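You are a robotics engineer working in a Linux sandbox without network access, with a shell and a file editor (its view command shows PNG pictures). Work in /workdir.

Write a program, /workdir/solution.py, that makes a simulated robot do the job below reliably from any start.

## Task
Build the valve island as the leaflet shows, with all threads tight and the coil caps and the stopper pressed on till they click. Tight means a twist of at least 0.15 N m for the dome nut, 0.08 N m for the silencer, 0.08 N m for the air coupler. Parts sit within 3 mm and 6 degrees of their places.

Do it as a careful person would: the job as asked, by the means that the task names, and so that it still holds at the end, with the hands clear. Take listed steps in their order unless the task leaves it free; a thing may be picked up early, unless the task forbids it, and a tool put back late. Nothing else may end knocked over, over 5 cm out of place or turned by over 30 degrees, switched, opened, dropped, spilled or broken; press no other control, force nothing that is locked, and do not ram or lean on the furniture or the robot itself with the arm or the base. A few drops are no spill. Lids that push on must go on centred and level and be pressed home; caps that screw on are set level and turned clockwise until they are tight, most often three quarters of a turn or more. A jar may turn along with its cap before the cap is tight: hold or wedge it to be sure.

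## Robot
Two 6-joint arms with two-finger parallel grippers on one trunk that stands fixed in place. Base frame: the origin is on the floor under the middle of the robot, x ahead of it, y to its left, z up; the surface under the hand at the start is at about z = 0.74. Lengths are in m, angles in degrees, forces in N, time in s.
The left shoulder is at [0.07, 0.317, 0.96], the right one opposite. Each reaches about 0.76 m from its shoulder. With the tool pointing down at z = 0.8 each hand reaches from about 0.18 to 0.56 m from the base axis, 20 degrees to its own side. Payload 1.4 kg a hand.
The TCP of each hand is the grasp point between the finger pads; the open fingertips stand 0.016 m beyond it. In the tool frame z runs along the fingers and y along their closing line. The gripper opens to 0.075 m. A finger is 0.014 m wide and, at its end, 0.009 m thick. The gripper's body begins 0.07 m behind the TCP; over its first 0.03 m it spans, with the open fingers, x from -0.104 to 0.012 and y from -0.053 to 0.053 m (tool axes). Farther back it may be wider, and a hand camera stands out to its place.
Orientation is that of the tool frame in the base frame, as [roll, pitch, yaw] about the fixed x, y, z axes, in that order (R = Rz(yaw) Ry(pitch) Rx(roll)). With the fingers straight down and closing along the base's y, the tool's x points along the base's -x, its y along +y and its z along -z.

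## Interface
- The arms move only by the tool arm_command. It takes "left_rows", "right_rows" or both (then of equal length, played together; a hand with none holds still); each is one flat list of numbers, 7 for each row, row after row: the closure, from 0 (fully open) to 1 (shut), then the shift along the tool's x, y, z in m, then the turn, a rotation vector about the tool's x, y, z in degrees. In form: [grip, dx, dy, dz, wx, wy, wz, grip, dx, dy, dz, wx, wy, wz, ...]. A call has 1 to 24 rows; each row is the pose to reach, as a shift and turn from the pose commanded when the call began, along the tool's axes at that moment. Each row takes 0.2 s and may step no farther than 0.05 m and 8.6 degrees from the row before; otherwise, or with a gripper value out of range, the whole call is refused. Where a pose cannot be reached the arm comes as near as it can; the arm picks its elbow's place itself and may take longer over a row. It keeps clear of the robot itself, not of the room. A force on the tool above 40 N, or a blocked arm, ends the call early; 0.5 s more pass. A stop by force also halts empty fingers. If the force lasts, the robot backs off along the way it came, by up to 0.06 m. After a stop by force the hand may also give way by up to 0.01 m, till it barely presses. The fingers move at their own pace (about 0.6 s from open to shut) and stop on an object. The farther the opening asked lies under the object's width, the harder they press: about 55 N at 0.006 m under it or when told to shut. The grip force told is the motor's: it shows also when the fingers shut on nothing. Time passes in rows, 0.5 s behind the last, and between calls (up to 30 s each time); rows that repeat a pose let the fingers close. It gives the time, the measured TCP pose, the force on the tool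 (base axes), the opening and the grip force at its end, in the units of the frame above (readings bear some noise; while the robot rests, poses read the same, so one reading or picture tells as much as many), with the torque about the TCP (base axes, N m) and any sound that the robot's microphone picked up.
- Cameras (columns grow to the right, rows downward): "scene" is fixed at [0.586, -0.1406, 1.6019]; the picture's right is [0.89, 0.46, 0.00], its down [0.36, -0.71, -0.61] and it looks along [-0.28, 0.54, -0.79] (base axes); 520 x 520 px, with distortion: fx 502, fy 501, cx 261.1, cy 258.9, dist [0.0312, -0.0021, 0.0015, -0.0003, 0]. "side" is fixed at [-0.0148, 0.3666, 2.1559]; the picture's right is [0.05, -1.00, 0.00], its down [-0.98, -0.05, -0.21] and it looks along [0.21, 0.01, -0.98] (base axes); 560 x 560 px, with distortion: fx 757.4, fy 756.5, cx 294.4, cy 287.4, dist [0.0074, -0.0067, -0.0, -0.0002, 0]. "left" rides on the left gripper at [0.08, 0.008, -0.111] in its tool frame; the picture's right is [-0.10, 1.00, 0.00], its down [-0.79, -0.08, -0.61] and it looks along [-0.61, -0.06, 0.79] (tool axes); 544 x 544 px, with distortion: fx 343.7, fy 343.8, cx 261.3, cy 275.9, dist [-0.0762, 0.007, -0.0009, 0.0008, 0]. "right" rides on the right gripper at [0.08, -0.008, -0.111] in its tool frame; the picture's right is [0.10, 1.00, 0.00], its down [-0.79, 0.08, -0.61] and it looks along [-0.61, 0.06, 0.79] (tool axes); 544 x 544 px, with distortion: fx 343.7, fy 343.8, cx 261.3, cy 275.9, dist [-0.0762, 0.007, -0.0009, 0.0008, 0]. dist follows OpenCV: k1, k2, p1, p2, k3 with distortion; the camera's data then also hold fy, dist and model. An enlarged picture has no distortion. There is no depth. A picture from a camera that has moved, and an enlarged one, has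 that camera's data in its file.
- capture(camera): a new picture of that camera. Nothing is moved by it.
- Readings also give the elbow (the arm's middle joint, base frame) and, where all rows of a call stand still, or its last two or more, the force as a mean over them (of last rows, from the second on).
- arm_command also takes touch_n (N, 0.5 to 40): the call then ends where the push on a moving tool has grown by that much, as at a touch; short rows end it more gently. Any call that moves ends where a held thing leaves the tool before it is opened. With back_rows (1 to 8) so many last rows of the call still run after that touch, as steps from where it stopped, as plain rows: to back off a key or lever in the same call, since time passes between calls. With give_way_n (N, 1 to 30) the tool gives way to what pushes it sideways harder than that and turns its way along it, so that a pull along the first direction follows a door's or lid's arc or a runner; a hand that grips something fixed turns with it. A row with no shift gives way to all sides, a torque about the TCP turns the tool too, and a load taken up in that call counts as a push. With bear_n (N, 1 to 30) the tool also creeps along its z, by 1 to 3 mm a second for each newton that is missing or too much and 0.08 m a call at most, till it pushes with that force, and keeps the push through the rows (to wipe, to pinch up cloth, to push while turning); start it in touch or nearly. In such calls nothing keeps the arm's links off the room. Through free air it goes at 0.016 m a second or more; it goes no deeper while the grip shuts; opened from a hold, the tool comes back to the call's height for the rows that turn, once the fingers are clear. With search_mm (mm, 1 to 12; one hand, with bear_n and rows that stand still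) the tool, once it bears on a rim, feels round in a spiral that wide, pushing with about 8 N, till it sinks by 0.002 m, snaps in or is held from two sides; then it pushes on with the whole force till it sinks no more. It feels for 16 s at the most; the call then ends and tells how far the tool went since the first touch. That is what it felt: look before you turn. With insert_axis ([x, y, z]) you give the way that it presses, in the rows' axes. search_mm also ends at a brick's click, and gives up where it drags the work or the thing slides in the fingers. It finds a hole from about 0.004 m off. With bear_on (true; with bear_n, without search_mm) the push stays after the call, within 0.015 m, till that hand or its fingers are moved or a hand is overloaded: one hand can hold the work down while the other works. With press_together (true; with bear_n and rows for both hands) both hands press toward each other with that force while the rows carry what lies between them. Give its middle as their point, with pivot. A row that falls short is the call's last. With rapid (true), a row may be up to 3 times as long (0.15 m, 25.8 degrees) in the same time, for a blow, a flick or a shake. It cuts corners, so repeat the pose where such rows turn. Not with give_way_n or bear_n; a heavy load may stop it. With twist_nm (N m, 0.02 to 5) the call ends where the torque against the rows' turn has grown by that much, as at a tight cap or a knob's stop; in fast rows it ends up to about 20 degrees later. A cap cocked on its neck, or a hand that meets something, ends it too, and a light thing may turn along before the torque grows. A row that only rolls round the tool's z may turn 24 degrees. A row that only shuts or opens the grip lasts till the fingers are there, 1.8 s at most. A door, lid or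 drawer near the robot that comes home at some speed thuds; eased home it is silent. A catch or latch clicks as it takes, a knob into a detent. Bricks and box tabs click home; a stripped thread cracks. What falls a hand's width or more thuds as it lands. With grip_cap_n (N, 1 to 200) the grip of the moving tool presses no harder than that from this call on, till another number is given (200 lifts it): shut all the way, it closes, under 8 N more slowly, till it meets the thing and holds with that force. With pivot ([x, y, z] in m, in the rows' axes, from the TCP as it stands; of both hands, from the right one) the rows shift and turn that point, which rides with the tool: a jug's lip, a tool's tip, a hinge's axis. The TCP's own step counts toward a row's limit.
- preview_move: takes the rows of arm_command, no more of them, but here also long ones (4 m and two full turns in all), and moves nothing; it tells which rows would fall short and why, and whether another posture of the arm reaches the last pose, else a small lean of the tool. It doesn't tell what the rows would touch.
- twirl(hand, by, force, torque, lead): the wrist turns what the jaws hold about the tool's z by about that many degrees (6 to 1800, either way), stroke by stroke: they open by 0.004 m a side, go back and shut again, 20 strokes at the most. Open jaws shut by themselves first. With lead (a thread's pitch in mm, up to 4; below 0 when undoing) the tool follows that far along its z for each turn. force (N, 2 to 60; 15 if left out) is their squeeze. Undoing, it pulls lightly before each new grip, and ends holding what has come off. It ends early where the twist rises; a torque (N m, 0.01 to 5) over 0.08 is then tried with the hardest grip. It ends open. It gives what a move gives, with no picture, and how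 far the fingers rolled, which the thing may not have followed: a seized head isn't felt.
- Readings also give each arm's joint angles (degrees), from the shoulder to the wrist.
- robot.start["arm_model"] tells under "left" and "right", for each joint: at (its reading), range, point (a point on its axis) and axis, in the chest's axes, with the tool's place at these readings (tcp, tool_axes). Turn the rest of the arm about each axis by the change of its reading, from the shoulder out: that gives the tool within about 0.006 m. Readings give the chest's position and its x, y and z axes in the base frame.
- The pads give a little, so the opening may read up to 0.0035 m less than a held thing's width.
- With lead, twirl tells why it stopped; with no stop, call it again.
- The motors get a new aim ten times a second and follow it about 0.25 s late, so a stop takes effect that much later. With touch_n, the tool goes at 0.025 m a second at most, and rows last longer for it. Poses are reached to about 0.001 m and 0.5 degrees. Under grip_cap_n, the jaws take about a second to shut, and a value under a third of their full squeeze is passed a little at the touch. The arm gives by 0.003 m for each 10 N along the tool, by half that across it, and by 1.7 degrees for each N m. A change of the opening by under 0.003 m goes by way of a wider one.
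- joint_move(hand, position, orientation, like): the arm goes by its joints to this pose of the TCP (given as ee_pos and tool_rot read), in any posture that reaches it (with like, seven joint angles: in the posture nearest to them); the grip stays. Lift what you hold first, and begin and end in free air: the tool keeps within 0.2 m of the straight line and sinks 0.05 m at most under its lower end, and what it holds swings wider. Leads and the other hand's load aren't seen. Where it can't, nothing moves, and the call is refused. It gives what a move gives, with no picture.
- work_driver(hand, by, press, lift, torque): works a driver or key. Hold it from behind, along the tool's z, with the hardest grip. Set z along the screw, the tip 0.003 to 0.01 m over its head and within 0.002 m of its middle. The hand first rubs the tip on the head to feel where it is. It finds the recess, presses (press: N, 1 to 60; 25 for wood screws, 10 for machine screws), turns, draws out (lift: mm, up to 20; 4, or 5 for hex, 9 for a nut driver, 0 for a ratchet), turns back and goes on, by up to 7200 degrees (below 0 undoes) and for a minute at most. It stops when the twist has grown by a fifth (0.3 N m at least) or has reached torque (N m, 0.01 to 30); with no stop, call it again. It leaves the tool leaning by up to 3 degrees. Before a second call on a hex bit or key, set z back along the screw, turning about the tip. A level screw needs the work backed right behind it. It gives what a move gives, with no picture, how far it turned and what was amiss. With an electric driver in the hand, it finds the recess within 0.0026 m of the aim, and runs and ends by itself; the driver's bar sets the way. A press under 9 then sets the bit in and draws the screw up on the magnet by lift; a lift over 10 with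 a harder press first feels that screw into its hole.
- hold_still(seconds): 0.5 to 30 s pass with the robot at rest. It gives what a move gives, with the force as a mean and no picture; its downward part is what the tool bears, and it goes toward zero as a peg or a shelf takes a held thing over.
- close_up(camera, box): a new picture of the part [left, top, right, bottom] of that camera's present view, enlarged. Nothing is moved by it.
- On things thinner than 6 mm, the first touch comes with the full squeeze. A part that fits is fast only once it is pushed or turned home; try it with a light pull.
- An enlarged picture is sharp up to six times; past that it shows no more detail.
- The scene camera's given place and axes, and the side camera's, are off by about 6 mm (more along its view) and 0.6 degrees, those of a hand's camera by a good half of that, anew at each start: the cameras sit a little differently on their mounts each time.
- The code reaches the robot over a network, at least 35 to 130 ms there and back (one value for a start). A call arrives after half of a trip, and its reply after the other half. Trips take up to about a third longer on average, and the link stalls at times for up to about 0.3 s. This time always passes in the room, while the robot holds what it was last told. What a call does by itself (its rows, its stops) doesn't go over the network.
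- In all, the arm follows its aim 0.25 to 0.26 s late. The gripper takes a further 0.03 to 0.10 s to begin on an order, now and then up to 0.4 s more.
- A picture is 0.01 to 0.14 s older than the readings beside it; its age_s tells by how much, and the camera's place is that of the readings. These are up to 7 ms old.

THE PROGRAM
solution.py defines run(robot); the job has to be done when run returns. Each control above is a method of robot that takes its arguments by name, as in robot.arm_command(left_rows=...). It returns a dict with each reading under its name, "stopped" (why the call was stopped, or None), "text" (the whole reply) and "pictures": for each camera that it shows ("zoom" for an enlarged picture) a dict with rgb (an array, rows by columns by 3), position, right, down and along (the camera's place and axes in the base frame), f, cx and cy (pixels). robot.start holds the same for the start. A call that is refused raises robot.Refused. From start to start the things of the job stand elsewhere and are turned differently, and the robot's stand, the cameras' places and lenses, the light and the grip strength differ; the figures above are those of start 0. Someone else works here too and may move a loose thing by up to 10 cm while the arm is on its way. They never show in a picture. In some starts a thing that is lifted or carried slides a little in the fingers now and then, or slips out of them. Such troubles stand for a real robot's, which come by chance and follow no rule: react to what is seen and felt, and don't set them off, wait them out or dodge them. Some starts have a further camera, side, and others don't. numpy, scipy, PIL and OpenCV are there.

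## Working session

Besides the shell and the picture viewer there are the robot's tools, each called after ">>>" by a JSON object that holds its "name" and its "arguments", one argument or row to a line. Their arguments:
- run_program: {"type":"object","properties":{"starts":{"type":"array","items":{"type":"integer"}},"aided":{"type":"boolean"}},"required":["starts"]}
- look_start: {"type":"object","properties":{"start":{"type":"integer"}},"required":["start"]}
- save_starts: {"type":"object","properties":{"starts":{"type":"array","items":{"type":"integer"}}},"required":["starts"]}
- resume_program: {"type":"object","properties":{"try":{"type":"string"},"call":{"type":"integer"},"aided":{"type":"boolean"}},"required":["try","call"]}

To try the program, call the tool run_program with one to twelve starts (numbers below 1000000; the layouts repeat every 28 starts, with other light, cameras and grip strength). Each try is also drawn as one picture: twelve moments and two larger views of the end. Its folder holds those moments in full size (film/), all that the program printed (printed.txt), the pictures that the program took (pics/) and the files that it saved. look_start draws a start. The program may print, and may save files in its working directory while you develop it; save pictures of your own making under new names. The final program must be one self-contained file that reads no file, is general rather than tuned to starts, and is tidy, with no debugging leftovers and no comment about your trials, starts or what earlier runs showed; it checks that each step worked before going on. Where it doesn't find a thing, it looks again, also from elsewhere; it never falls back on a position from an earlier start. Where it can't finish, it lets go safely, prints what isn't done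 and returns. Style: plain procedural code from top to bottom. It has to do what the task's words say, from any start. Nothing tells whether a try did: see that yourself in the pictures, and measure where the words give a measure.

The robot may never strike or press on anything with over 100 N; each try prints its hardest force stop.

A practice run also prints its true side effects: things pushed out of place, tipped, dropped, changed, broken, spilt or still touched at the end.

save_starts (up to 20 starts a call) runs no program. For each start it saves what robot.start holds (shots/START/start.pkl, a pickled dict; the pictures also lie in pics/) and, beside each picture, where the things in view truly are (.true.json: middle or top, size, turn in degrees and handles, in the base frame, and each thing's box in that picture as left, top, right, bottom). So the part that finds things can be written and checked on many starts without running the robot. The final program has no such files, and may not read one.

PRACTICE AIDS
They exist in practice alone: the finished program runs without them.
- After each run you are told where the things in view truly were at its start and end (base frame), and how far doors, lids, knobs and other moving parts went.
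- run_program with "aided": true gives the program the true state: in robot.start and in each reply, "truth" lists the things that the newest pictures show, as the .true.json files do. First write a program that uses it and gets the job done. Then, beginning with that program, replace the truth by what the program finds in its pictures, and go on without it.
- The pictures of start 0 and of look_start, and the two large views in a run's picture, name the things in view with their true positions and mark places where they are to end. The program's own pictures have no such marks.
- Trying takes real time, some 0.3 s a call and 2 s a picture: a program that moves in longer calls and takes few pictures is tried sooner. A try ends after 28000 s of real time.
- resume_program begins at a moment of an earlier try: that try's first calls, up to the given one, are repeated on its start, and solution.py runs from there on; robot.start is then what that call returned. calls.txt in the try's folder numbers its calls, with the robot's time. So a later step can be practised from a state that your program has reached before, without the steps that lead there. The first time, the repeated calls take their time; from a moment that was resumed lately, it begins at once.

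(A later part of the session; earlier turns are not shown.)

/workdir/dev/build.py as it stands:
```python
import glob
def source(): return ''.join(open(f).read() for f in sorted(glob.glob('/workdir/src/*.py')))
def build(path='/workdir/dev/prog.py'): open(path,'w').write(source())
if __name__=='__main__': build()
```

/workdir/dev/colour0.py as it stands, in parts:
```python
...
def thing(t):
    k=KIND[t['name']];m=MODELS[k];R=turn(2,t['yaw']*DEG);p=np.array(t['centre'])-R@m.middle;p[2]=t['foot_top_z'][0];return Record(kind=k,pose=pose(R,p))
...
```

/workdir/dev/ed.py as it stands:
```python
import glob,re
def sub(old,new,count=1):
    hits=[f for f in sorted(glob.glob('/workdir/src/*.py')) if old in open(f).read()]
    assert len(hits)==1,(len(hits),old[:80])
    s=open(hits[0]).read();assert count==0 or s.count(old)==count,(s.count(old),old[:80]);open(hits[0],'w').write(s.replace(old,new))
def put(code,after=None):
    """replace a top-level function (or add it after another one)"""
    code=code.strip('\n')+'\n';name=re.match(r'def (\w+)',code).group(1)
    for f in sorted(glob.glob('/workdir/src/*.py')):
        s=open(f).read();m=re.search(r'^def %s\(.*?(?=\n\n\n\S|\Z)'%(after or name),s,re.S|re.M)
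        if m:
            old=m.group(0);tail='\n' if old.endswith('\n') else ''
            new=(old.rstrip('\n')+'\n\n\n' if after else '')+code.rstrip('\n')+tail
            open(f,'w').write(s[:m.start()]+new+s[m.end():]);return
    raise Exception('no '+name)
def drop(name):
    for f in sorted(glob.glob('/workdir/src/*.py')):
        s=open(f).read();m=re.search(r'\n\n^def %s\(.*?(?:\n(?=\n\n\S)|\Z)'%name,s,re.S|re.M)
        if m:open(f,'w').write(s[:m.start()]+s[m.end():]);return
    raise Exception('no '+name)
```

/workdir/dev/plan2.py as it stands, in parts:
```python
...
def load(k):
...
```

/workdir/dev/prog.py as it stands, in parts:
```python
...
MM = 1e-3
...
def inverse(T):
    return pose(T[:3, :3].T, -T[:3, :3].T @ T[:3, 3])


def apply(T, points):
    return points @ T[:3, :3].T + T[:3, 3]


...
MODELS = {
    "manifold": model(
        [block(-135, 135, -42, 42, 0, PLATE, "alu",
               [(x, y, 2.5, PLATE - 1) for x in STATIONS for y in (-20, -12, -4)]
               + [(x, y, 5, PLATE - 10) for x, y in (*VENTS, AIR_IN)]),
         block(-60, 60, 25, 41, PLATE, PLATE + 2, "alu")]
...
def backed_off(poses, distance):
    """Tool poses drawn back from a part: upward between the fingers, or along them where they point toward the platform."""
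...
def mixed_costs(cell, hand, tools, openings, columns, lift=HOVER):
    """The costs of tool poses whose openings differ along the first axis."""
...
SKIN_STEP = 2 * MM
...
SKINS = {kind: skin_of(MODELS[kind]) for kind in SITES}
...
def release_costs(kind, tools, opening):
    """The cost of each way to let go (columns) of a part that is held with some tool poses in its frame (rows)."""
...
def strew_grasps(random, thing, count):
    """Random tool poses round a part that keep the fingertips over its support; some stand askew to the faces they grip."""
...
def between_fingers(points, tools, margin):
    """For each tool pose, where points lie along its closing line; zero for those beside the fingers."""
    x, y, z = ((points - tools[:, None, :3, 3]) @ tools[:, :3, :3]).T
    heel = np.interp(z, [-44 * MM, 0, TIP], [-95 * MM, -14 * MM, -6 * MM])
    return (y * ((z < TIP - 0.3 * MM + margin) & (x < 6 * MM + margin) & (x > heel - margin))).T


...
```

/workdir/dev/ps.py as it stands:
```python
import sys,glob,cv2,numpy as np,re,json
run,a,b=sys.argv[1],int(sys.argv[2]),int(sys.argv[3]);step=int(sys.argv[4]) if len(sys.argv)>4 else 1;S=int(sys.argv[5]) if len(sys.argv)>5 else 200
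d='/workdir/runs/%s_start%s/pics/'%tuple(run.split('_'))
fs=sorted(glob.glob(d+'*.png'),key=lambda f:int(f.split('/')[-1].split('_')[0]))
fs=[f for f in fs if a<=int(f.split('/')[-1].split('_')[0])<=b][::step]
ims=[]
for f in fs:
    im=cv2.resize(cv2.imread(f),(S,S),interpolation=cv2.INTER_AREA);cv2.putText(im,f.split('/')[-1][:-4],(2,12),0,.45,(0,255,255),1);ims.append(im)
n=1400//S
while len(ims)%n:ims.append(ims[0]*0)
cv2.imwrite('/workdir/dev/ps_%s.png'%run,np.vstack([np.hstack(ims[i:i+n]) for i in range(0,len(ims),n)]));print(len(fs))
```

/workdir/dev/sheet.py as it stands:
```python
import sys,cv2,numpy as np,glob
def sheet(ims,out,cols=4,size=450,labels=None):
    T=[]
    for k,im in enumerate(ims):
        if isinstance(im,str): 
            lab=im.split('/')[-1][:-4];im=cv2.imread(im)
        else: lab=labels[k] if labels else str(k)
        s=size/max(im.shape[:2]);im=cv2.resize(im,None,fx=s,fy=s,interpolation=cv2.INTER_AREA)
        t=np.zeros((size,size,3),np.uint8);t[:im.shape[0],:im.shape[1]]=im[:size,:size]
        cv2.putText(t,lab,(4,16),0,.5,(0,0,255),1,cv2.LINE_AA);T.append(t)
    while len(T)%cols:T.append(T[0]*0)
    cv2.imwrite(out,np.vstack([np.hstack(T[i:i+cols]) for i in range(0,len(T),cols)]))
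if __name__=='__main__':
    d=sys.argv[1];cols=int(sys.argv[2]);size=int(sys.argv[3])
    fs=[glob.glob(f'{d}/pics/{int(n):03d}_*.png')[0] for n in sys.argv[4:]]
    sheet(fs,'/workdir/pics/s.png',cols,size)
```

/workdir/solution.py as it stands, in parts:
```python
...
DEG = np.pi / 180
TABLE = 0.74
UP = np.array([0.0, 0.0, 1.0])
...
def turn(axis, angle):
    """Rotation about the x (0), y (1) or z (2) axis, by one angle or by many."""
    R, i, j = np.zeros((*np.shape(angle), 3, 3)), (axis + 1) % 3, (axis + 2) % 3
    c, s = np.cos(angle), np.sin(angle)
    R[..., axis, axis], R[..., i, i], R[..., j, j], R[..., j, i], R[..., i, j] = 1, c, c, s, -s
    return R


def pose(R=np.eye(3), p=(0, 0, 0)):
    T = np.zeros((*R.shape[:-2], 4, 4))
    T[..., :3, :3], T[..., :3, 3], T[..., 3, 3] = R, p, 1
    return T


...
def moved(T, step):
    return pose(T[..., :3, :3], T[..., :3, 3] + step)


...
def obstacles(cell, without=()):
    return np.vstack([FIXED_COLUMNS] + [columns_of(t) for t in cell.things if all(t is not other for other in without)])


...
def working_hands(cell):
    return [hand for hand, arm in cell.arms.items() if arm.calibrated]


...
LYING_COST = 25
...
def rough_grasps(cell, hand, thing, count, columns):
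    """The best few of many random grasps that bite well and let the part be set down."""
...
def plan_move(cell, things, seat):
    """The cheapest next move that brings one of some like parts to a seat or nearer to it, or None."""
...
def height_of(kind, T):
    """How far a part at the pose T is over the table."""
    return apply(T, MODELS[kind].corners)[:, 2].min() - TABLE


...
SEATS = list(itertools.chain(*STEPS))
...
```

```bash
cd /workdir; grep -n "no grasp is open" -B32 -A12 solution.py | sed -n 1,170p; sed -n '/^def free_hands/,$p' solution.py
```

```text
2738-    tools = poses.reshape(-1, 4, 4) @ grasp.tool
2739-    return np.minimum(pose_costs(cell, hand, tools, grasp.opening + 10 * MM, columns) + repeat_costs(cell, tools), 30)
2740-
2741-
2742-def plan_push(cell, thing):
2743-    """The best push for a part; pick is the plan by which the bar has to be taken for it, if any."""
2744-    best, pushes = Record(cost=np.inf), open_pushes(cell, thing, [])
2745-    for hand in working_hands(cell) if pushes else ():
2746-        best = min(best, best_push(cell, hand, thing, pushes, [], np.eye(4), best.cost), key=lambda plan: plan.cost)
2747-    for bar in loose_parts(cell, "bar") if best.cost > 16 and thing.kind != "bar" else ():
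2748-        columns, starts, pushes = obstacles(cell, [bar]), bar.pose @ copies(2), open_pushes(cell, thing, [bar])
2749-        spots = free_spots(cell, "bar", columns).reshape(-1, 4, 4)
2750-        spots = spots[clearance(columns, spots, body_balls("bar")) > 12 * MM]
2751-        for hand, grasp in itertools.product(working_hands(cell), BAR_GRASPS) if pushes else ():
2752-            costs = picking_costs(cell, hand, grasp, np.vstack([starts, spots]), columns) + FAIR_PICK * (np.arange(len(spots) + 2) > 1)
2753-            if costs.min() < 2 * FAIR_PICK:
2754-                push = best_push(cell, hand, thing, pushes, [bar], grasp.tool, best.cost - grasp.cost - costs.min())
2755-                push.cost += grasp.cost + costs.min()
2756-                push.pick = Record(cost=costs[:2].min(), hand=hand, thing=bar, grasp=grasp, start=starts[costs[:2].argmin()])
2757-                best = min(best, push, key=lambda plan: plan.cost)
2758-    return best
2759-
2760-
2761-def take_bar(cell, pick):
2762-    """Takes the bar as planned for a push, and tells whether it did; one that lies badly for that is only laid better."""
2763-    if on_edge(pick.thing) and topple(cell, pick.thing):
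2764-        return False
2765-    if pick.cost < FAIR_PICK:
2766-        return take(cell, pick)
2767-    onward = functools.partial(picking_costs, cell, pick.hand, pick.grasp)
2768-    plan = plan_relay(cell, pick.thing, onward)
2769-    if plan.cost == np.inf:
2770:        raise RuntimeError("no grasp is open on the bar")
2771-    if take(cell, plan):
2772-        put_aside(cell, pick.thing, onward)
2773-    return False
2774-
2775-
2776-def sweep(cell, push, held):
2777-    """Brings the pusher down behind a part, moves it slowly along the table, and lifts it off; tells whether the way there was clear."""
2778-    hand, postures = push.hand, []
2779-    goal = joints_for(cell, hand, push.path[0])
2780-    cell.tried.append(push.path[2])
2781-    if gaps_along(cell, hand, route(cell, hand, goal, held), obstacles(cell, held)).min() < 2 * MM:
2782-        return False
--
3194-    if cell.holder is not None and cell.handled.seat is not None:
3195-        let_go(cell, cell.holder, cell.handled)
3196-    for hand, arm in cell.arms.items():
3197-        if arm.opening == 0 and hand != cell.holder:
3198-            work_fingers(cell, hand, min(arm.width + 10 * MM, FULL_OPENING))
3199-        if tool_pose(cell, hand)[2, 3] < TABLE + 0.1:
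3200-            draw_back(cell, hand)
3201-    if cell.P[MANIFOLD, MANIFOLD][0, 0] > (10 * MM) ** 2:
3202-        regain_manifold(cell)
3203-    if cell.holder is not None:
3204-        put_aside(cell, cell.handled, by_sight=False)
3205-
3206-
3207-def recover(cell):
3208-    """After a mishap: frees the hands, forgets where the parts near it were, and looks anew."""
3209-    free_hands(cell)
3210-    if cell.handled is not None:
3211-        place = middle_of(cell.handled)
3212-        cell.things = [t for t in cell.things if t.seat is not None or t.kind not in WANTED or norm(middle_of(t) - place) > 0.08]
3213-    loosen_manifold(cell, 2 * MM)
3214-    survey(cell)
3215-
3216-
3217-def recheck(cell, kinds):
3218-    """Looks again at the parts of some kinds that nothing holds down, for a mishap may have pulled one off."""
3219-    for seat in SEATS:
3220-        stack = [t for t in cell.things if t.seat is not None and norm((t.seat - seat.pose)[:2, 3]) < MM and t.seat[2, 3] > seat.pose[2, 3] - 2 * MM]
3221-        if seat.kind in kinds and is_done(cell, seat) and len(stack) == 1:
3222-            check_seat(cell, None, stack[0], seat)
3223-
3224-
3225-def relay(cell, thing, shunned=None):
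3226:    """Sets a part down where it will be easy to take, and far from a shunned place; gives False if no grasp is open on it."""
3227-    def onward(spots, columns):
3228-        costs = onward_costs(cell, next(seat for seat in SEATS if seat.kind == thing.kind), spots, columns)
3229-        return costs if shunned is None else costs + np.interp(norm(spots[..., :3, 3] - shunned).ravel(), [0.12, 0.3], [15, 0])
3230-    plan = plan_relay(cell, thing, onward)
3231-    if plan.cost == np.inf or plan.grasp.cost > POOR_GRASP:
3232-        return False
3233-    if take(cell, plan):
3234-        put_aside(cell, thing, onward)
3235-    return True
3236-
3237-
3238-def make_room(cell, thing):
--
3266-                recover(cell)
3267-            upset = False
3268-            if not sought and not complete():
3269-                sought = True
3270-                search(cell, survey(cell), complete, 14)
3271-            parts = [t for kind in WANTED if kind != "bar" for t in loose_parts(cell, kind) if all(t is not other for other in left_alone)]
3272-            thing = next((t for t in parts if may_roll_off(cell, t) or roofed(cell, t) or stranded(cell, t)), None)
3273-            if thing is None:
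3274-                return
3275-            if not bring_nearer(cell, thing):
3276-                left_alone.append(thing)
3277-        except cell.mishaps as mishap:
3278-            print(f"gathering: {mishap}")
3279-            upset = True
3280-    free_hands(cell)
3281-
3282-
3283-def fetch(cell, seat):
3284-    """Takes a loose part a step toward a seat; gives it once it has entered there, still held."""
3285-    if not loose_parts(cell, seat.kind):
3286-        search(cell, survey(cell), lambda: loose_parts(cell, seat.kind), 20)
3287-    if not loose_parts(cell, seat.kind):
3288-        raise RuntimeError(f"no {seat.kind} is to be found")
3289-    if any(topple(cell, thing) for thing in filter(on_edge, loose_parts(cell, seat.kind))):
3290-        return None
3291-    parts = [t for t in loose_parts(cell, seat.kind) if in_the_way(cell, t, seat)] or loose_parts(cell, seat.kind)
3292-    plan = plan_move(cell, parts, seat)
3293-    if plan is None or plan.cost > 2 * STRANDED:
3294-        thing = parts[0] if plan is None else plan.thing
3295-        if stranded(cell, thing) and push_part(cell, thing):
3296-            return None
3297-    if plan is None:
3298:        raise RuntimeError(f"no grasp is open on a {seat.kind}")
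3299-    if not take(cell, plan):
3300-        return None
3301-    if plan.seat is None:
3302-        return put_aside(cell, plan.thing, functools.partial(onward_costs, cell, seat))
3303-    enter(cell, plan, seat)
3304-    return plan.thing
3305-
3306-
3307-def work_on(cell, seat):
3308-    """Does the next thing that a seat needs: finds a part, moves it nearer, or fits and fastens it."""
3309-    cell.sounds = ""
3310-    thing = occupant(cell, seat) or adopt(cell, seat) or fetch(cell, seat)
def free_hands(cell):
    """Lets go of a part on its seat, draws the hands up, and sets a loose part down."""
    if cell.holder is not None:
        work_fingers(cell, cell.holder, 0)
    if cell.holder is not None and cell.arms[cell.holder].width < 3 * MM:
        cell.arms[cell.holder].load, cell.holder = np.zeros((0, 3)), None
    if cell.holder is not None and cell.handled.seat is not None:
        let_go(cell, cell.holder, cell.handled)
    for hand, arm in cell.arms.items():
        if arm.opening == 0 and hand != cell.holder:
            work_fingers(cell, hand, min(arm.width + 10 * MM, FULL_OPENING))
        if tool_pose(cell, hand)[2, 3] < TABLE + 0.1:
            draw_back(cell, hand)
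    if cell.P[MANIFOLD, MANIFOLD][0, 0] > (10 * MM) ** 2:
        regain_manifold(cell)
    if cell.holder is not None:
        put_aside(cell, cell.handled, by_sight=False)


def recover(cell):
    """After a mishap: frees the hands, forgets where the parts near it were, and looks anew."""
    free_hands(cell)
    if cell.handled is not None:
        place = middle_of(cell.handled)
        cell.things = [t for t in cell.things if t.seat is not None or t.kind not in WANTED or norm(middle_of(t) - place) > 0.08]
    loosen_manifold(cell, 2 * MM)
    survey(cell)


def recheck(cell, kinds):
    """Looks again at the parts of some kinds that nothing holds down, for a mishap may have pulled one off."""
    for seat in SEATS:
        stack = [t for t in cell.things if t.seat is not None and norm((t.seat - seat.pose)[:2, 3]) < MM and t.seat[2, 3] > seat.pose[2, 3] - 2 * MM]
        if seat.kind in kinds and is_done(cell, seat) and len(stack) == 1:
            check_seat(cell, None, stack[0], seat)


def relay(cell, thing, shunned=None):
    """Sets a part down where it will be easy to take, and far from a shunned place; gives False if no grasp is open on it."""
    def onward(spots, columns):
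        costs = onward_costs(cell, next(seat for seat in SEATS if seat.kind == thing.kind), spots, columns)
        return costs if shunned is None else costs + np.interp(norm(spots[..., :3, 3] - shunned).ravel(), [0.12, 0.3], [15, 0])
    plan = plan_relay(cell, thing, onward)
    if plan.cost == np.inf or plan.grasp.cost > POOR_GRASP:
        return False
    if take(cell, plan):
        put_aside(cell, thing, onward)
    return True


def make_room(cell, thing):
    """Moves the nearest loose part out of a stranded one's way; gives False if there is none to move."""
    distance = lambda other: norm(middle_of(other) - middle_of(thing))
    near = [t for t in others_than(cell, thing) if t.kind in WANTED and t.seat is None and distance(t) < 0.14]
    return any(relay(cell, other, middle_of(thing)) for other in sorted(near, key=distance))


def bring_nearer(cell, thing):
    """Moves a stranded part by a poor grasp, or else pushes it or makes room for that; gives False if none of these is open."""
    return relay(cell, thing) or push_part(cell, thing) or make_room(cell, thing)


def may_roll_off(cell, thing):
    """Whether a round part lies on its side, far out and so near another part that taking that one may set it rolling."""
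    loose = [columns_of(t) for t in others_than(cell, thing) if t.kind in WANTED and t.seat is None]
    return (MODELS[thing.kind].symmetry == ROUND and thing.pose[2, 2] < 0.5 and len(loose) > 0
            and min(norm((middle_of(thing) - shoulder(hand))[:2]) for hand in SIDE) > 0.58
            and gap_to(np.vstack(loose), middle_of(thing) * [1, 1, 0]) < 35 * MM)


def gather(cell):
    """While the bar is still free to push with, finds all parts, and brings up those that no grasp will suit when their turn comes."""
    left_alone, upset, sought = [], False, False
    complete = lambda: all(shortfall(cell, kind) <= 0 for kind in WANTED)
    cell.tried = []
    for attempt in range(14):
        try:
            if upset:
                recover(cell)
            upset = False
            if not sought and not complete():
                sought = True
                search(cell, survey(cell), complete, 14)
            parts = [t for kind in WANTED if kind != "bar" for t in loose_parts(cell, kind) if all(t is not other for other in left_alone)]
            thing = next((t for t in parts if may_roll_off(cell, t) or roofed(cell, t) or stranded(cell, t)), None)
            if thing is None:
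                return
            if not bring_nearer(cell, thing):
                left_alone.append(thing)
        except cell.mishaps as mishap:
            print(f"gathering: {mishap}")
            upset = True
    free_hands(cell)


def fetch(cell, seat):
    """Takes a loose part a step toward a seat; gives it once it has entered there, still held."""
    if not loose_parts(cell, seat.kind):
        search(cell, survey(cell), lambda: loose_parts(cell, seat.kind), 20)
    if not loose_parts(cell, seat.kind):
        raise RuntimeError(f"no {seat.kind} is to be found")
    if any(topple(cell, thing) for thing in filter(on_edge, loose_parts(cell, seat.kind))):
        return None
    parts = [t for t in loose_parts(cell, seat.kind) if in_the_way(cell, t, seat)] or loose_parts(cell, seat.kind)
    plan = plan_move(cell, parts, seat)
    if plan is None or plan.cost > 2 * STRANDED:
        thing = parts[0] if plan is None else plan.thing
        if stranded(cell, thing) and push_part(cell, thing):
            return None
    if plan is None:
        raise RuntimeError(f"no grasp is open on a {seat.kind}")
    if not take(cell, plan):
        return None
    if plan.seat is None:
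        return put_aside(cell, plan.thing, functools.partial(onward_costs, cell, seat))
    enter(cell, plan, seat)
    return plan.thing


def work_on(cell, seat):
    """Does the next thing that a seat needs: finds a part, moves it nearer, or fits and fastens it."""
    cell.sounds = ""
    thing = occupant(cell, seat) or adopt(cell, seat) or fetch(cell, seat)
    if thing is None:
        return
    cell.handled, hand = thing, cell.holder
    if thing.kind in THREADED:
        if hand is not None:
            start_thread(cell, hand, thing)
        hand = screw_in(cell, hand, thing, seat)
    elif hand is not None:
        press_home(cell, hand, over_seat(cell, thing.seat, 0), (8, 12) if thing.kind in PRESSED else (3,))
        if thing.kind == "bar" and seat_error(cell, thing.seat)[2] > 3 * MM:
            thing.seat = None
            raise RuntimeError("the bar has missed its studs")
        let_go(cell, hand, thing)
    elif thing.kind in PRESSED:
        hand = push_top(cell, thing)
        thing.presses += 1
    thing.fast = thing.kind not in PRESSED or clicked(cell) or thing.presses > 1
    check_seat(cell, hand, thing, seat)


def finish_seat(cell, seat):
    """Works on a seat, and on any earlier one that has come undone, till it is done or too many tries have failed."""
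    upset, mishaps, began = False, 0, cell.clock
    cell.tried = []
    for attempt in range(24):
        try:
            if upset:
                recover(cell)
                if mishaps % 4 == 2:
                    recheck(cell, ("gasket", "coil"))
            upset = False
            if "pop" in cell.sounds:
                cell.sounds = ""
                recheck(cell, ("cap",))
            work_on(cell, next(seat for seat in SEATS if not is_done(cell, seat)))
        except cell.mishaps as mishap:
            print(f"{seat.kind}: {mishap}")
            upset, mishaps = True, mishaps + 1
        if is_done(cell, seat):
            return
        if mishaps > 12 or cell.clock - began > PATIENCE:
            break
    raise RuntimeError(f"the {seat.kind} could not be fitted")


def withdraw(cell):
    """Frees the hands and folds the arms away, as far as that goes."""
    for attempt in range(3):
        try:
            free_hands(cell)
            for hand in SIDE:
                park(cell, hand)
            return
        except cell.mishaps as mishap:
            print(f"withdrawing: {mishap}")
            cell.P[MANIFOLD, MANIFOLD] = np.diag([5 * MM, 5 * MM, 2 * DEG]) ** 2


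def run(robot):
    cv2.setNumThreads(1)
    cell = new_cell(robot)
    try:
        get_bearings(cell)
        take_inventory(cell)
        for seat in SEATS:
            if seat is SEATS[0] or seat.kind == "bar":
                gather(cell)
            finish_seat(cell, seat)
    except Exception as mishap:
        print(f"Giving up: {mishap}")
    withdraw(cell)
    missing = [seat.kind for seat in SEATS if not is_done(cell, seat)]
    print("Not done: " + ", ".join(missing) if missing else "The valve island is built.")
```

```bash
cd /workdir; for f in plan_move plan_relay stranded onward_costs open_pushes repeat_costs free_spots; do sed -n "/^def $f(/,/^\$/p" solution.py; done; grep -n "^STRANDED\|^POOR_GRASP\|^FAIR_PICK\|^PATIENCE" solution.py; python dev/ps.py 043_204 835 935 2 200
```

```text
def plan_move(cell, things, seat):
    """The cheapest next move that brings one of some like parts to a seat or nearer to it, or None."""
    best = min((plan_direct(cell, thing, seat) for thing in things), key=lambda plan: plan.cost)
    for thing in things:
        if best.cost > (RELAY_COST + 4 if best.seat is not None else 14):
            best = min(best, plan_relay(cell, thing, functools.partial(onward_costs, cell, seat)), key=lambda plan: plan.cost)
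    return best if best.cost < np.inf else None

def plan_relay(cell, thing, later_costs):
    """The best grasp with which to set a part down on a spot that later_costs(spots, columns) favours."""
    columns = obstacles(cell, [thing])
    spots = free_spots(cell, thing.kind, columns)
    onward = later_costs(spots, columns)
    best = Record(cost=np.inf)
    for count in (2000, 12000, 60000):
        for hand in working_hands(cell):
            for grasp in rough_grasps(cell, hand, thing, count, columns):
                if RELAY_COST + grasp.promise + onward.min() < best.cost:
                    cost = RELAY_COST + grasp.cost + plan_release(cell, hand, thing, grasp.squared, grasp.site.width, spots, onward, columns).cost
                    best = min(best, Record(cost=cost, hand=hand, thing=thing, grasp=grasp, start=thing.pose, seat=None), key=lambda plan: plan.cost)
        if best.cost < onward.min() + np.log(count) + 2:
            break
    return best

def stranded(cell, thing):
    """Whether a part lies so that there will be no fair grasp on it."""
    columns = surroundings(cell, thing)
    return not any(grasp.cost < STRANDED for count in (1500, 12000, 40000) for hand in working_hands(cell)
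                   for grasp in rough_grasps(cell, hand, thing, count, columns))

def onward_costs(cell, seat, spots, columns):
    """What it will cost to bring a part to a seat from each of some upright poses."""
    costs = np.min([(grasp_costs(cell, hand, seat.kind, spots.reshape(-1, 4, 4), 5 * MM, columns)[0]
                     + seating_costs(cell, hand, seat, columns)[0][:, None]).min(0) for hand in working_hands(cell)], 0)
    repeats = MODELS[seat.kind].symmetry or 12
    return np.minimum(np.tile(costs.reshape(len(spots), repeats, -1).min(1), repeats).ravel(), 20)

def open_pushes(cell, thing, held):
    """Random pushes on which the held bar meets nothing else, the cheapest first, or None."""
    ways = push_ways(cell, thing, held)
    if not len(ways.ways):
        return None
    many = strew_pushes(cell.random, thing, ways, held, 30000)
    if held:
        many.costs += path_costs(cell, thing, held, many.paths, body_balls("bar"))
    k = np.argsort(many.costs)[:np.isfinite(many.costs).sum()]
    return Record(paths=many.paths[k], costs=many.costs[k], ways=many.ways[k]) if len(k) else None

def repeat_costs(cell, tools):
    """A charge on tool poses like those at which something has failed."""
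    return sum(2.5 * np.exp(-norm((tools - failed)[..., :3, 3]) / 0.04 - ((tools - failed)[..., :3, :3] ** 2).sum((-1, -2)) / 1.5)
               for failed in cell.tried)

def free_spots(cell, kind, columns):
    """Poses at some places amid the things on the table, well apart, with room round them and within easy reach."""
    count, tried = (24, 1500) if kind == "bar" else (9, 500)
    places = table_places(cell.bench, (-0.42, 0.42), (-0.08, 0.24), 0.015)
    reach = np.array([norm((places - shoulder(hand))[:, :2]) for hand in working_hands(cell)])
    merits = np.minimum(gap_to(columns, places + [0, 0, 2 * MM]), 0.08) - 0.25 * abs(reach - 0.38).min(0)
    merits += 0.015 * (reach.max(0) < 0.5) - (places[:, 0] < 0.25) + 0.005 * cell.random.random(len(places))
    inside = (places[:, :2] @ cell.ground[:, :2].T + cell.ground[:, 2]).max(1) < -0.035
    spots = []
    for place in places[inside][np.argsort(-merits[inside])[:tried]]:
        if len(spots) < count and all(norm(place - spot) > 0.07 for spot in spots):
            spots.append(place)
    return np.array([pose(p=spot) @ copies(12) for spot in spots])

2630:STRANDED = 11
2631:POOR_GRASP = 16
2632:FAIR_PICK = 6
3134:PATIENCE = 800
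36
```

View /workdir/dev/ps_043_204.png

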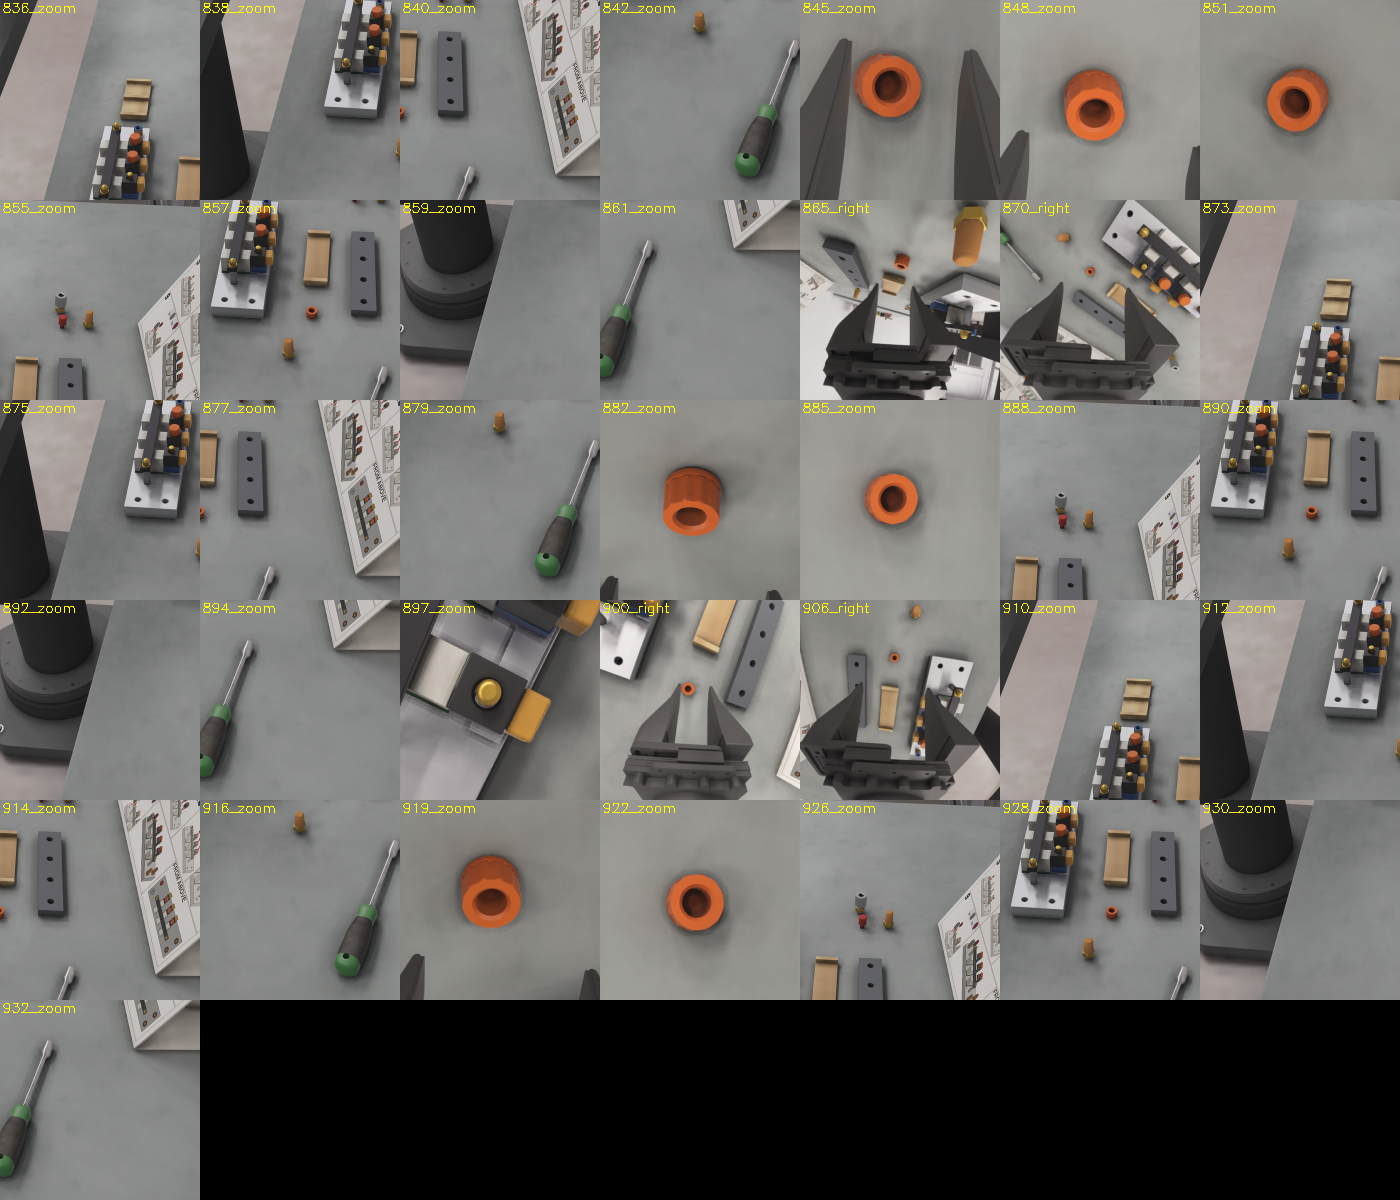

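```bash
cd /workdir; for f in plan_release rough_grasps landings wrong_way_up hover_over put_aside; do sed -n "/^def $f(/,/^\$/p" solution.py; done; grep -n "^def " solution.py | sed -n '/rough_grasps/,/plan_move/p'; grep -ln "upside\|plan_relay\|plan_move" dev/*.py | xargs ls -t | head -5; cat dev/t2.py | head -50
```

```text
def plan_release(cell, hand, thing, tool, width, spots, onward, columns):
    """Where to let go of a part that is held with a tool pose in its frame; one that has to lie is laid with its top toward the arm."""
    spots, ways = spots.reshape(-1, 4, 4), RELEASES[thing.kind]
    first = release_costs(thing.kind, tool[None], width)[0]
    best = Record(cost=np.inf)
    for k in np.argsort(first)[:12]:
        if first[k] + onward.min() + 2 < best.cost:
            poses, rests = spots @ ways.poses[k], spots @ ways.rests[k]
            inward = (shoulder(hand) - rests[:, :3, 3]) * [1, 1, 0]
            gaps = clearance(columns, rests, body_balls(thing.kind))
            costs = (first[k] + pose_costs(cell, hand, poses @ tool, width + 8 * MM, columns) + repeat_costs(cell, poses @ tool)
                     + 2 * norm((poses - thing.pose)[:, :3, 3]) + np.where(gaps > 10 * MM, 20 * np.exp(-abs(gaps) / (7 * MM)), np.inf)
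                     + np.where(rests[:, 2, 2] > 0.9, onward, onward.min() + 4 - 4 * (rests[:, :3, 2] * inward).sum(1) / norm(inward)))
            if costs.min() < best.cost:
                best = Record(cost=costs.min(), pose=poses[costs.argmin()], rest=rests[costs.argmin()])
    return best

def rough_grasps(cell, hand, thing, count, columns):
    """The best few of many random grasps that bite well and let the part be set down."""
    skin, many = SKINS[thing.kind], strew_grasps(cell.random, thing, count)
    points, widths, own = apply(thing.pose, skin.points), skin.widths[many.k], inverse(thing.pose)
    lever = norm(np.cross(skin.middles - skin.centre, skin.axes))[many.k]
    costs = (mixed_costs(cell, hand, many.tools, many.openings + 8 * MM, columns) + going_costs(cell, hand, many.tools)
             + 11 * many.askew + 1.5 * (1 + many.tools[:, 2, 2]) + lever / 0.025)
    sideways = np.interp(-many.squared[:, :3, 2] @ thing.pose[:3, 2], [0.3, 0.6], [LYING_COST, 0])
    order, grasps = np.argsort(costs + sideways)[:min(np.isfinite(costs).sum(), 1200)], []
    for some in [order[first:first + 100] for first in range(0, len(order), 100)]:
        held, half = between_fingers(points, many.squared[some], 0), widths[some, None] / 2
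        met = held * (between_fingers(points, backed_off(many.tools[some], 1.5 * MM * (thing.kind != "gasket")), 0) != 0)
        area = np.minimum((met > half - MM).sum(1), (met < MM - half).sum(1)) * SKIN_STEP ** 2
        passed = np.max([abs(between_fingers(points, backed_off(many.tools[some], d), 2 * MM)).max(1) for d in (0, 9 * MM)], 0)
        area *= 4 if thing.kind == "gasket" else 1
        good = (area > 10 * MM ** 2) & (abs(held) < half + 1.2 * MM).all(1) & (passed < many.openings[some] / 2 + 1.5 * MM)
        for k, bite in zip(some[good], area[good]):
            place = Record(point=skin.middles[many.k[k]], axis=skin.axes[many.k[k]], width=widths[k],
                           floor=many.floors[k] * (many.floors[k] > MM), force=20 if thing.kind == "gasket" else 50)
            grasp = Record(site=place, tool=own @ many.tools[k], squared=own @ many.squared[k], opening=many.openings[k],
                           cost=costs[k] + 70 * MM ** 2 / bite)
            grasp.promise = grasp.cost + release_costs(thing.kind, grasp.squared[None], place.width).min()
            grasps.append(grasp)
    return sorted((grasp for grasp in grasps if grasp.promise < np.inf), key=lambda grasp: grasp.promise)[:6]

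def wrong_way_up(view, cap):
    """Whether the end of a cap that faces a camera belies its pose: the open end shows a dark bore, and the top none."""
    eye = apply(inverse(cap.pose), view.pose[:3, 3])
    rings = [apply(cap.pose, np.c_[radius * circle(12), np.full(12, 13 * (eye[2] > 0))] * MM) for radius in (2.5, 6.8)]
    middle, rim = (sample(view.rgb.astype(np.float32).sum(2), pixels_of(view, ring)[None])[0] for ring in rings)
    shade = np.median(middle) / max(np.percentile(rim, 30), 1)
    return abs(eye[2]) > 0.4 * norm(eye) and (shade < 0.84 if eye[2] > 0 else shade > 0.97)

def hover_over(cell, plan):
    """Brings the open fingers over a part and measures it; tells whether the planned grasp still suits it.

def put_aside(cell, thing, later_costs=None, by_sight=True):
    """Sets the held part down, upright if its grip allows, on a free spot that later_costs(spots, columns) favours."""
    hand, columns = cell.holder, obstacles(cell, [thing])
    for attempt in range(3):
        spots = free_spots(cell, thing.kind, columns)
        onward = later_costs(spots, columns) if later_costs else np.zeros(12 * len(spots))
        release = plan_release(cell, hand, thing, inverse(held_pose(cell)), cell.arms[hand].width, spots, onward, columns)
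        if release.cost == np.inf:
            release.pose = release.rest = moved(thing.pose, UP * (5 * MM - height_of(thing.kind, thing.pose)))
        lower_onto(cell, hand, thing, release.pose, by_sight)
        landed = height_of(thing.kind, part_pose(cell)) < 9 * MM
        if not landed or release.pose[2, 2] < 0.999:
            cell.tried.append(tool_pose(cell, hand))
        if landed or attempt == 2:
            break
        glide(cell, hand, [backed_off(tool_pose(cell, hand), HOVER)], last=0.015)
        loosen_manifold(cell, 3 * MM)
    let_go(cell, hand, thing)
    thing.pose = moved(release.rest, (thing.pose - release.pose)[:3, 3] * [1, 1, 0])

2166:def rough_grasps(cell, hand, thing, count, columns):
2192:def free_spots(cell, kind, columns):
2207:def body_balls(kind):
2215:def onward_costs(cell, seat, spots, columns):
2223:def plan_release(cell, hand, thing, tool, width, spots, onward, columns):
2241:def plan_relay(cell, thing, later_costs):
2258:def plan_move(cell, things, seat):
dev/sol_043.py
dev/prog.py
dev/sol_040.py
dev/rig.py
dev/hardtest.py
from plan2 import *
for k in range(28):
    cell=load(k)
    for t in cell.things:
        if t.kind in('cap','silencer','coupler','stopper'):
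            pts=apply(t.pose, body_balls(t.kind)[:, :3]);g=gap_to(np.vstack(built_before(cell,t)[1]), pts * [1, 1, 0] + (TABLE + 0.05) * UP).min()
            if g<.025:print(k,t.kind,'%.1f'%(g/MM),t.pose[:3,3],t.pose[2,2].round(1),apply(inverse(manifold_pose(cell)),middle_of(t))/MM)
cell=load(1);print([(t.pose[:3,3],t.pose[2,2]) for t in cell.things if t.kind=='coupler'])
```

```bash
cd /workdir; for f in release_costs strew_grasps release_ways; do sed -n "/^def $f(/,/^\$/p" solution.py; done; grep -n "^RELEASES" -B22 -A2 solution.py; sed -n "/^def hover_over(/,/^def /p" solution.py; cat dev/plan2.py | head -40
cat > dev/t2.py <<'E'
from plan2 import *
import time
cell=load(8)
seat=next(s for s in SEATS if s.kind=='cap')
cap=[t for t in cell.things if t.kind=='cap'][0]
cell.things=[t for t in cell.things if t.kind not in('gasket','valve','coil','nut','bar','cap')]+[cap]
for tilt in (0,4):
    cap.pose=pose(turn(0,np.pi+tilt*DEG),[.523,-.319,TABLE+.013]);cap.pose=moved(cap.pose,-UP*height_of('cap',cap.pose))
    t0=time.time();cols=obstacles(cell,[cap])
    for hand in working_hands(cell):
        g=rough_grasps(cell,hand,cap,12000,cols);print(hand,[(round(x.cost,1),round(x.promise,1),round((cap.pose@x.tool)[2,2],2)) for x in g])
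    p=plan_move(cell,[cap],seat);print(tilt,p and p.cost,time.time()-t0)
E
OMP_NUM_THREADS=1 timeout 40 python dev/t2.py
```

```text
def release_costs(kind, tools, opening):
    """The cost of each way to let go (columns) of a part that is held with some tool poses in its frame (rows)."""
    poses = (pose(p=TABLE * UP) @ RELEASES[kind].poses @ tools[:, None]).reshape(-1, 4, 4)
    gaps = np.full(len(poses), -1.0)
    steep = (poses[:, 2, 2] < -0.35) & (abs(poses[:, 2, 1]) < 0.7)
    gaps[steep] = table_gaps(poses[steep], hand_balls(opening + 8 * MM))
    costs = np.where(gaps > 0, 3 * np.exp(-abs(gaps) / (4 * MM)) + 2 * (1 + poses[:, 2, 2]), np.inf)
    return costs.reshape(len(tools), -1) + RELEASES[kind].costs

def strew_grasps(random, thing, count):
    """Random tool poses round a part that keep the fingertips over its support; some stand askew to the faces they grip."""
    skin, T = SKINS[thing.kind], thing.pose
    k = random.choice(np.flatnonzero((abs(skin.axes @ T[2, :3]) < 0.6) & (abs(skin.widths - 0.029) < 0.023)), count)
    R = Rotation.from_euler("ZYX", random.uniform([-180, -68, -45], [180, 48, 45], (count, 3)), degrees=True).as_matrix() @ FINGERS_DOWN
    axes = skin.axes[k] @ T[:3, :3].T
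    turning = np.cross(R[:, :, 1], axes * np.sign((axes * R[:, :, 1]).sum(1))[:, None])
    turning /= np.sinc(np.arcsin(np.minimum(norm(turning), 1)) / np.pi)[:, None]
    askew = np.minimum(np.clip(random.uniform(-25, 50, count), 0, 42) * DEG, norm(turning))
    rest = turning * (askew / norm(turning))[:, None]
    openings = skin.widths[k] + askew * random.uniform(8 * MM, 26 * MM, count)
    tools, squared = np.tile(np.eye(4), (2, count, 1, 1))
    tools[:, :3, :3] = Rotation.from_rotvec(turning - rest).as_matrix() @ R
    squared[:, :3, :3] = Rotation.from_rotvec(turning).as_matrix() @ R
    middles = apply(T, skin.middles[k])
    tools[:, :3, 3] = middles - (tools[:, :3, :3] @ random.uniform([-3 * MM, 0, 5 * MM], [3 * MM, 0, 14 * MM], (count, 3))[..., None])[..., 0]
    floors = (tools[:, 2, 3] + TIP * tools[:, 2, 2] - 6 * MM * abs(tools[:, 2, 0]) - (openings / 2 + 6 * MM) * abs(tools[:, 2, 1])
              - apply(T, MODELS[thing.kind].corners)[:, 2].min())
    tools[:, :3, 3] += (backed_off(tools, 1.0) - tools)[:, :3, 3] * (np.maximum(-floors, 0) / np.sqrt(1 - tools[:, 2, 1] ** 2))[:, None]
    squared[:, :3, 3] = middles + Rotation.from_rotvec(rest).apply(tools[:, :3, 3] - middles)
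    return Record(k=k, tools=tools, squared=squared, askew=askew, openings=openings, floors=floors)

2101-    low, high = np.array([[span.min(), span.max()] for span in spans]).T
2102-    return Record(points=points, axes=axes, widths=high - low, middles=points + axes * (low + high)[:, None] / 2, centre=points.mean(0))
2103-
2104-
2105-SKINS = {kind: skin_of(MODELS[kind]) for kind in SITES}
2106-
2107-
2108-def releases_of(kind):
2109-    """The attitudes in which a part may be let go, those in which it then settles, and what each costs."""
2110-    shape, centre = MODELS[kind], SKINS[kind].centre
2111-    foot = shape.corners[shape.corners[:, 2] < 0.5 * MM] - centre
2112-    ways = [(np.eye(4), np.eye(4), 0.0)]
2113-    for way, share in itertools.product(copies(12)[:, :3, 0], (0.4, 0.7, 1, 1.3)[:3 + (kind == "bar")]):
2114-        edge = (foot @ way).max()
2115-        lean = share * min(np.arctan2(edge, 1.1 * shape.corners[:, 2].max()), np.arcsin(min(8 * MM / edge, 1)))
2116-        ways.append((resting(shape, UP * np.cos(lean) - way * np.sin(lean)), np.eye(4), 4 * share ** 2))
2117-    for copy, up in itertools.product(copies(shape.symmetry or 12), shape.lying):
2118-        rest = resting(shape, copy[:3, :3] @ up)
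2119-        ways.append((rest, rest, LYING_COST * (1 - rest[2, 2])))
2120-    return Record(poses=np.array([way[0] for way in ways]), rests=np.array([way[1] for way in ways]), costs=np.array([way[2] for way in ways]))
2121-
2122-
2123:RELEASES = {kind: releases_of(kind) for kind in SITES}
2124-
2125-
def hover_over(cell, plan):
    """Brings the open fingers over a part and measures it; tells whether the planned grasp still suits it.

    A part that the platform will hide from there is measured from elsewhere first.
    """
    hand, thing, grasp = plan.hand, plan.thing, plan.grasp
    hidden = sight_gaps(backed_off(thing.pose @ grasp.tool, HOVER), thing.pose @ grasp.tool) < 6 * MM
    if hidden and not look_closer(cell, thing):
        return False
    for attempt in range(3):
        goal = thing.pose @ grasp.tool
        arrive(cell, hand, goal, max(HOVER, depth_of(thing, goal) + 12 * MM), best_opening(cell, thing, goal, grasp.opening))
        if not hidden:
            follow(cell, thing)
        view = view_part(cell, hand, thing, 0.018)
        seen = measure_part(cell, view, thing)
        if not seen and not hidden or is_double(cell, thing):
            cell.things = others_than(cell, thing)
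            take_stock(cell, shoot(cell, hand))
            return False
        if seen and thing.kind == "cap" and wrong_way_up(view, thing):
            thing.pose = thing.pose @ pose(turn(0, np.pi), 13 * MM * UP)
            return False
        rest_on_table(cell, thing)
        gap = unshift(inverse(goal) @ thing.pose @ grasp.tool)
        cost = pose_costs(cell, hand, (thing.pose @ grasp.tool)[None], grasp.opening + 6 * MM, obstacles(cell, [thing]))
        if cost == np.inf and norm((thing.pose - plan.start)[:3, 3]) > 2 * MM:
            return False
        if norm(gap[:3]) < 7 * MM and norm(gap[3:]) < 6 * DEG:
            return True
    return False


def line_up(cell, hand, goal, width):
from util import *
def load(k):
    cell=pickle.load(open(f'/workdir/dev/inv/{k}.pkl','rb'))
    for a in cell.arms.values():a.easy_elbow=40*DEG
    fix=truth(k)[0].pose@inverse(cell.things[0].pose)
    for t in cell.things:t.pose=fix@t.pose
    set_manifold(cell,cell.things[0].pose,MM);cell.bench=fix@cell.bench
    for t in truth(k)[1:]:
        if shortfall(cell,t.kind)>0 and all(norm((middle_of(t)-middle_of(u))[:2])>.025 for u in cell.things if u.kind==t.kind):cell.things.append(t)
    cell.ground=ConvexHull(np.vstack([apply(t.pose,MODELS[t.kind].corners)[:,:2] for t in cell.things if t.kind!='leaflet'])).equations
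    return cell
def desc(p):
    g=p.grasp;T=p.start@g.tool;return '%s%s%s%.0f'%(p.thing.kind,'' if p.seat is not None else '>',p.hand[0].upper(),p.cost)+('' if p.seat is not None else '(t%.0f a%.0f)'%(np.arccos(-T[2,2])/DEG,norm(unshift(inverse(g.tool)@g.squared)[3:])/DEG))
def one(k):
    cell=load(k);s='';t0=time.time();M=cell.things[0].pose;n=0
    for st in STEPS:
        for seat in st:
            c=loose_parts(cell,seat.kind)
            if not c:
                cell.things.append(Record(kind=seat.kind,pose=M@seat.pose,seat=seat.pose));s+=' ?'+seat.kind;continue
            for i in range(4):
                p=plan_move(cell,c,seat)
                if p is None:t=c[0];s+=' %s--(%.2f,%.2f)'%(seat.kind,*t.pose[:2,3]);break
                t=p.thing
                if p.cost>(9 if p.seat is not None else 17):s+=' '+desc(p)
                if p.seat is not None:break
                cols=obstacles(cell,[t]);spots=free_spots(cell,t.kind,cols);r=plan_release(cell,p.hand,t,p.grasp.squared,p.grasp.site.width,spots,onward_costs(cell,seat,spots,cols),cols)
                t.pose=r.rest;n+=1;s+='L' if r.rest[2,2]<.9 else ''
            t.seat=seat.pose;t.pose=M@seat.pose
    return '%d %d relays %.0fs'%(k,n,time.time()-t0)+s
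if __name__=='__main__':
    from multiprocessing import Pool
    for r in Pool(2).imap(one,[int(a) for a in sys.argv[1:]] or range(28)):print(r,flush=True)
left []
right []
0 None 6.8712968826293945
left []
right []
4 None 5.73970103263855
```

```bash
cd /workdir/dev; cat > e.py <<'E'
from ed import *
sub("[0.3, 0.6], [LYING_COST, 0])","[-0.85, -0.65, 0.3, 0.6], [LYING_COST + 40, LYING_COST, LYING_COST, 0])")
E
python e.py; cd ..; cat dev/util.py | head -12; OMP_NUM_THREADS=1 timeout 40 python dev/t2.py; grep -n "^LYING_COST\|^RELAY_COST" solution.py; sed -n "/^def push_ways(/,/^def /p" solution.py
```

```text
import sys,pickle,json,time,glob,os;sys.path.insert(0,'/workdir/dev')
import build;build.build()
from prog import *
import prog
from sheet import sheet
np.set_printoptions(precision=2,suppress=True,linewidth=170)
KIND={'valve manifold':'manifold','valve gasket':'gasket','air valve':'valve','solenoid coil':'coil','clamp bar':'bar','coil cap':'cap','dome nut':'nut','silencer':'silencer','air coupler':'coupler'}
def tthing(t):
    k=KIND[t['name']];m=MODELS[k];R=turn(2,t['yaw']*DEG);p=np.array(t['centre'])-R@m.middle;p[2]=t['foot_top_z'][0];return Record(kind=k,pose=pose(R,p),tilt=t['tilt'],centre=np.array(t['centre']),seat=None)
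def truth(k):
    out={}
    for f in glob.glob(f'/workdir/shots/{k%28}/pics/*.true.json'):
left []
right []
0 None 5.52890944480896
left []
right []
4 None 5.2529051303863525
2081:RELAY_COST = 2.5
2082:LYING_COST = 25
def push_ways(cell, thing, held):
    """The shifts that take a part, without meeting anything, toward places where it could be gripped, and what each leaves to do."""
    lengths, place, columns = np.arange(0, 0.26, 0.015)[:, None], SITES[thing.kind][0], surroundings(cell, thing)
    ways = copies(48)[:, :3, 0] * lengths[..., None]
    ends = middle_of(thing) * [1, 1, 0] + TABLE * UP + ways
    balls, near = apply(thing.pose, body_balls(thing.kind)[:, :3]), obstacles(cell, [thing] + held)
    gaps = np.array([gap_to(near, balls + way).min(-1) for way in ways[:, :, None]])
    x, y, _ = np.moveaxis(apply(inverse(cell.bench), ends), -1, 0)
    free = np.logical_and.accumulate((gaps > min(gaps[0, 0] - MM, 6 * MM)) & (abs(x) < 0.52) & (y > -0.14)
                                     & (ends[..., 0] > min(ends[0, 0, 0] - MM, 0.18)))
    grasps = copies(12)[:, None] @ np.array([grasp_at(place, 1, tilt * DEG) for tilt in (-28, -10, 15, 32, 46)])
    tools = np.array([pose(p=end) @ grasps for end in ends[free]]).reshape(-1, 4, 4)
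    costs = np.full(free.shape, 20.0)
    for hand in working_hands(cell):
        costs[free] = np.minimum(costs[free], 2 * pose_costs(cell, hand, tools, place.width + 12 * MM, columns).reshape(-1, 60).min(1))
    costs[1:] = (costs[1:] + costs[:-1]) / 2
    left = np.minimum.accumulate((np.where(costs < 12, costs, np.inf) + lengths / 0.01)[::-1])[::-1] - lengths / 0.01
    good = free & (lengths > 0.025) & (lengths < 0.125) & (left < np.inf)
    return Record(ways=ways[good], costs=(left + lengths / 0.06)[good])


def strew_pushes(random, thing, ways, held, count):
```

```bash
cd /workdir; cat > dev/t2.py <<'E'
from plan2 import *
import time
cell=load(8)
seat=next(s for s in SEATS if s.kind=='cap')
cap=[t for t in cell.things if t.kind=='cap'][0]
cell.things=[t for t in cell.things if t.kind not in('gasket','valve','coil','nut','bar','cap')]+[cap]
cap.pose=pose(turn(0,np.pi),[.523,-.319,TABLE+.013]);print(height_of('cap',cap.pose),MODELS['cap'].lying,MODELS['cap'].corners[:,2].max())
cols=obstacles(cell,[cap]);hand='right';thing=cap
skin, many = SKINS[thing.kind], strew_grasps(cell.random, thing, 12000)
costs = mixed_costs(cell, hand, many.tools, many.openings + 8 * MM, cols)
tilt=np.arccos(-many.squared[:,2,2])/DEG
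rel=release_costs('cap',inverse(cap.pose)@many.squared,.018).min(1)
points, widths = apply(thing.pose, skin.points), skin.widths[many.k]
for a in range(0,80,10):
    m=(tilt>=a)&(tilt<a+10);some=np.flatnonzero(m&np.isfinite(costs))[:200]
    if not len(some):print(a,m.sum(),0,np.isfinite(rel[m]).sum());continue
    held, half = between_fingers(points, many.squared[some], 0), widths[some, None] / 2
    met = held * (between_fingers(points, backed_off(many.tools[some], 1.5 * MM), 0) != 0)
    area = np.minimum((met > half - MM).sum(1), (met < MM - half).sum(1)) * SKIN_STEP ** 2
    passed = np.max([abs(between_fingers(points, backed_off(many.tools[some], d), 2 * MM)).max(1) for d in (0, 9 * MM)], 0)
    print(a,m.sum(),np.isfinite(costs[m]).sum(),np.isfinite(rel[m]).sum(),np.isfinite((costs+rel)[m]).sum(),'|',(area>10*MM**2).mean(),(abs(held) < half + 1.2 * MM).all(1).mean(),(passed < many.openings[some] / 2 + 1.5 * MM).mean(),costs[m].min())
print(np.unique((skin.widths/MM).round(0),return_counts=True))
E
OMP_NUM_THREADS=1 timeout 40 python dev/t2.py
```

```text
0.0 [[0. 1. 0.]] 0.013000000000000001
0 1873 1014 0 0 | 0.925 0.995 1.0 0.053991760888759927
10 1853 792 0 0 | 0.865 0.995 1.0 0.028610402961274442
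20 1920 598 0 0 | 0.82 0.98 1.0 0.013286132236812395
30 1870 476 196 0 | 0.835 0.975 1.0 0.011137000921675796
40 1650 332 351 0 | 0.83 0.99 0.995 0.025824864659562487
50 1397 99 176 0 | 0.8888888888888888 0.98989898989899 1.0 0.11268492694853828
60 1048 2 396 0 | 0.0 1.0 1.0 2.194986042452306
70 348 0 222
(array([13., 18.]), array([110, 232]))
```

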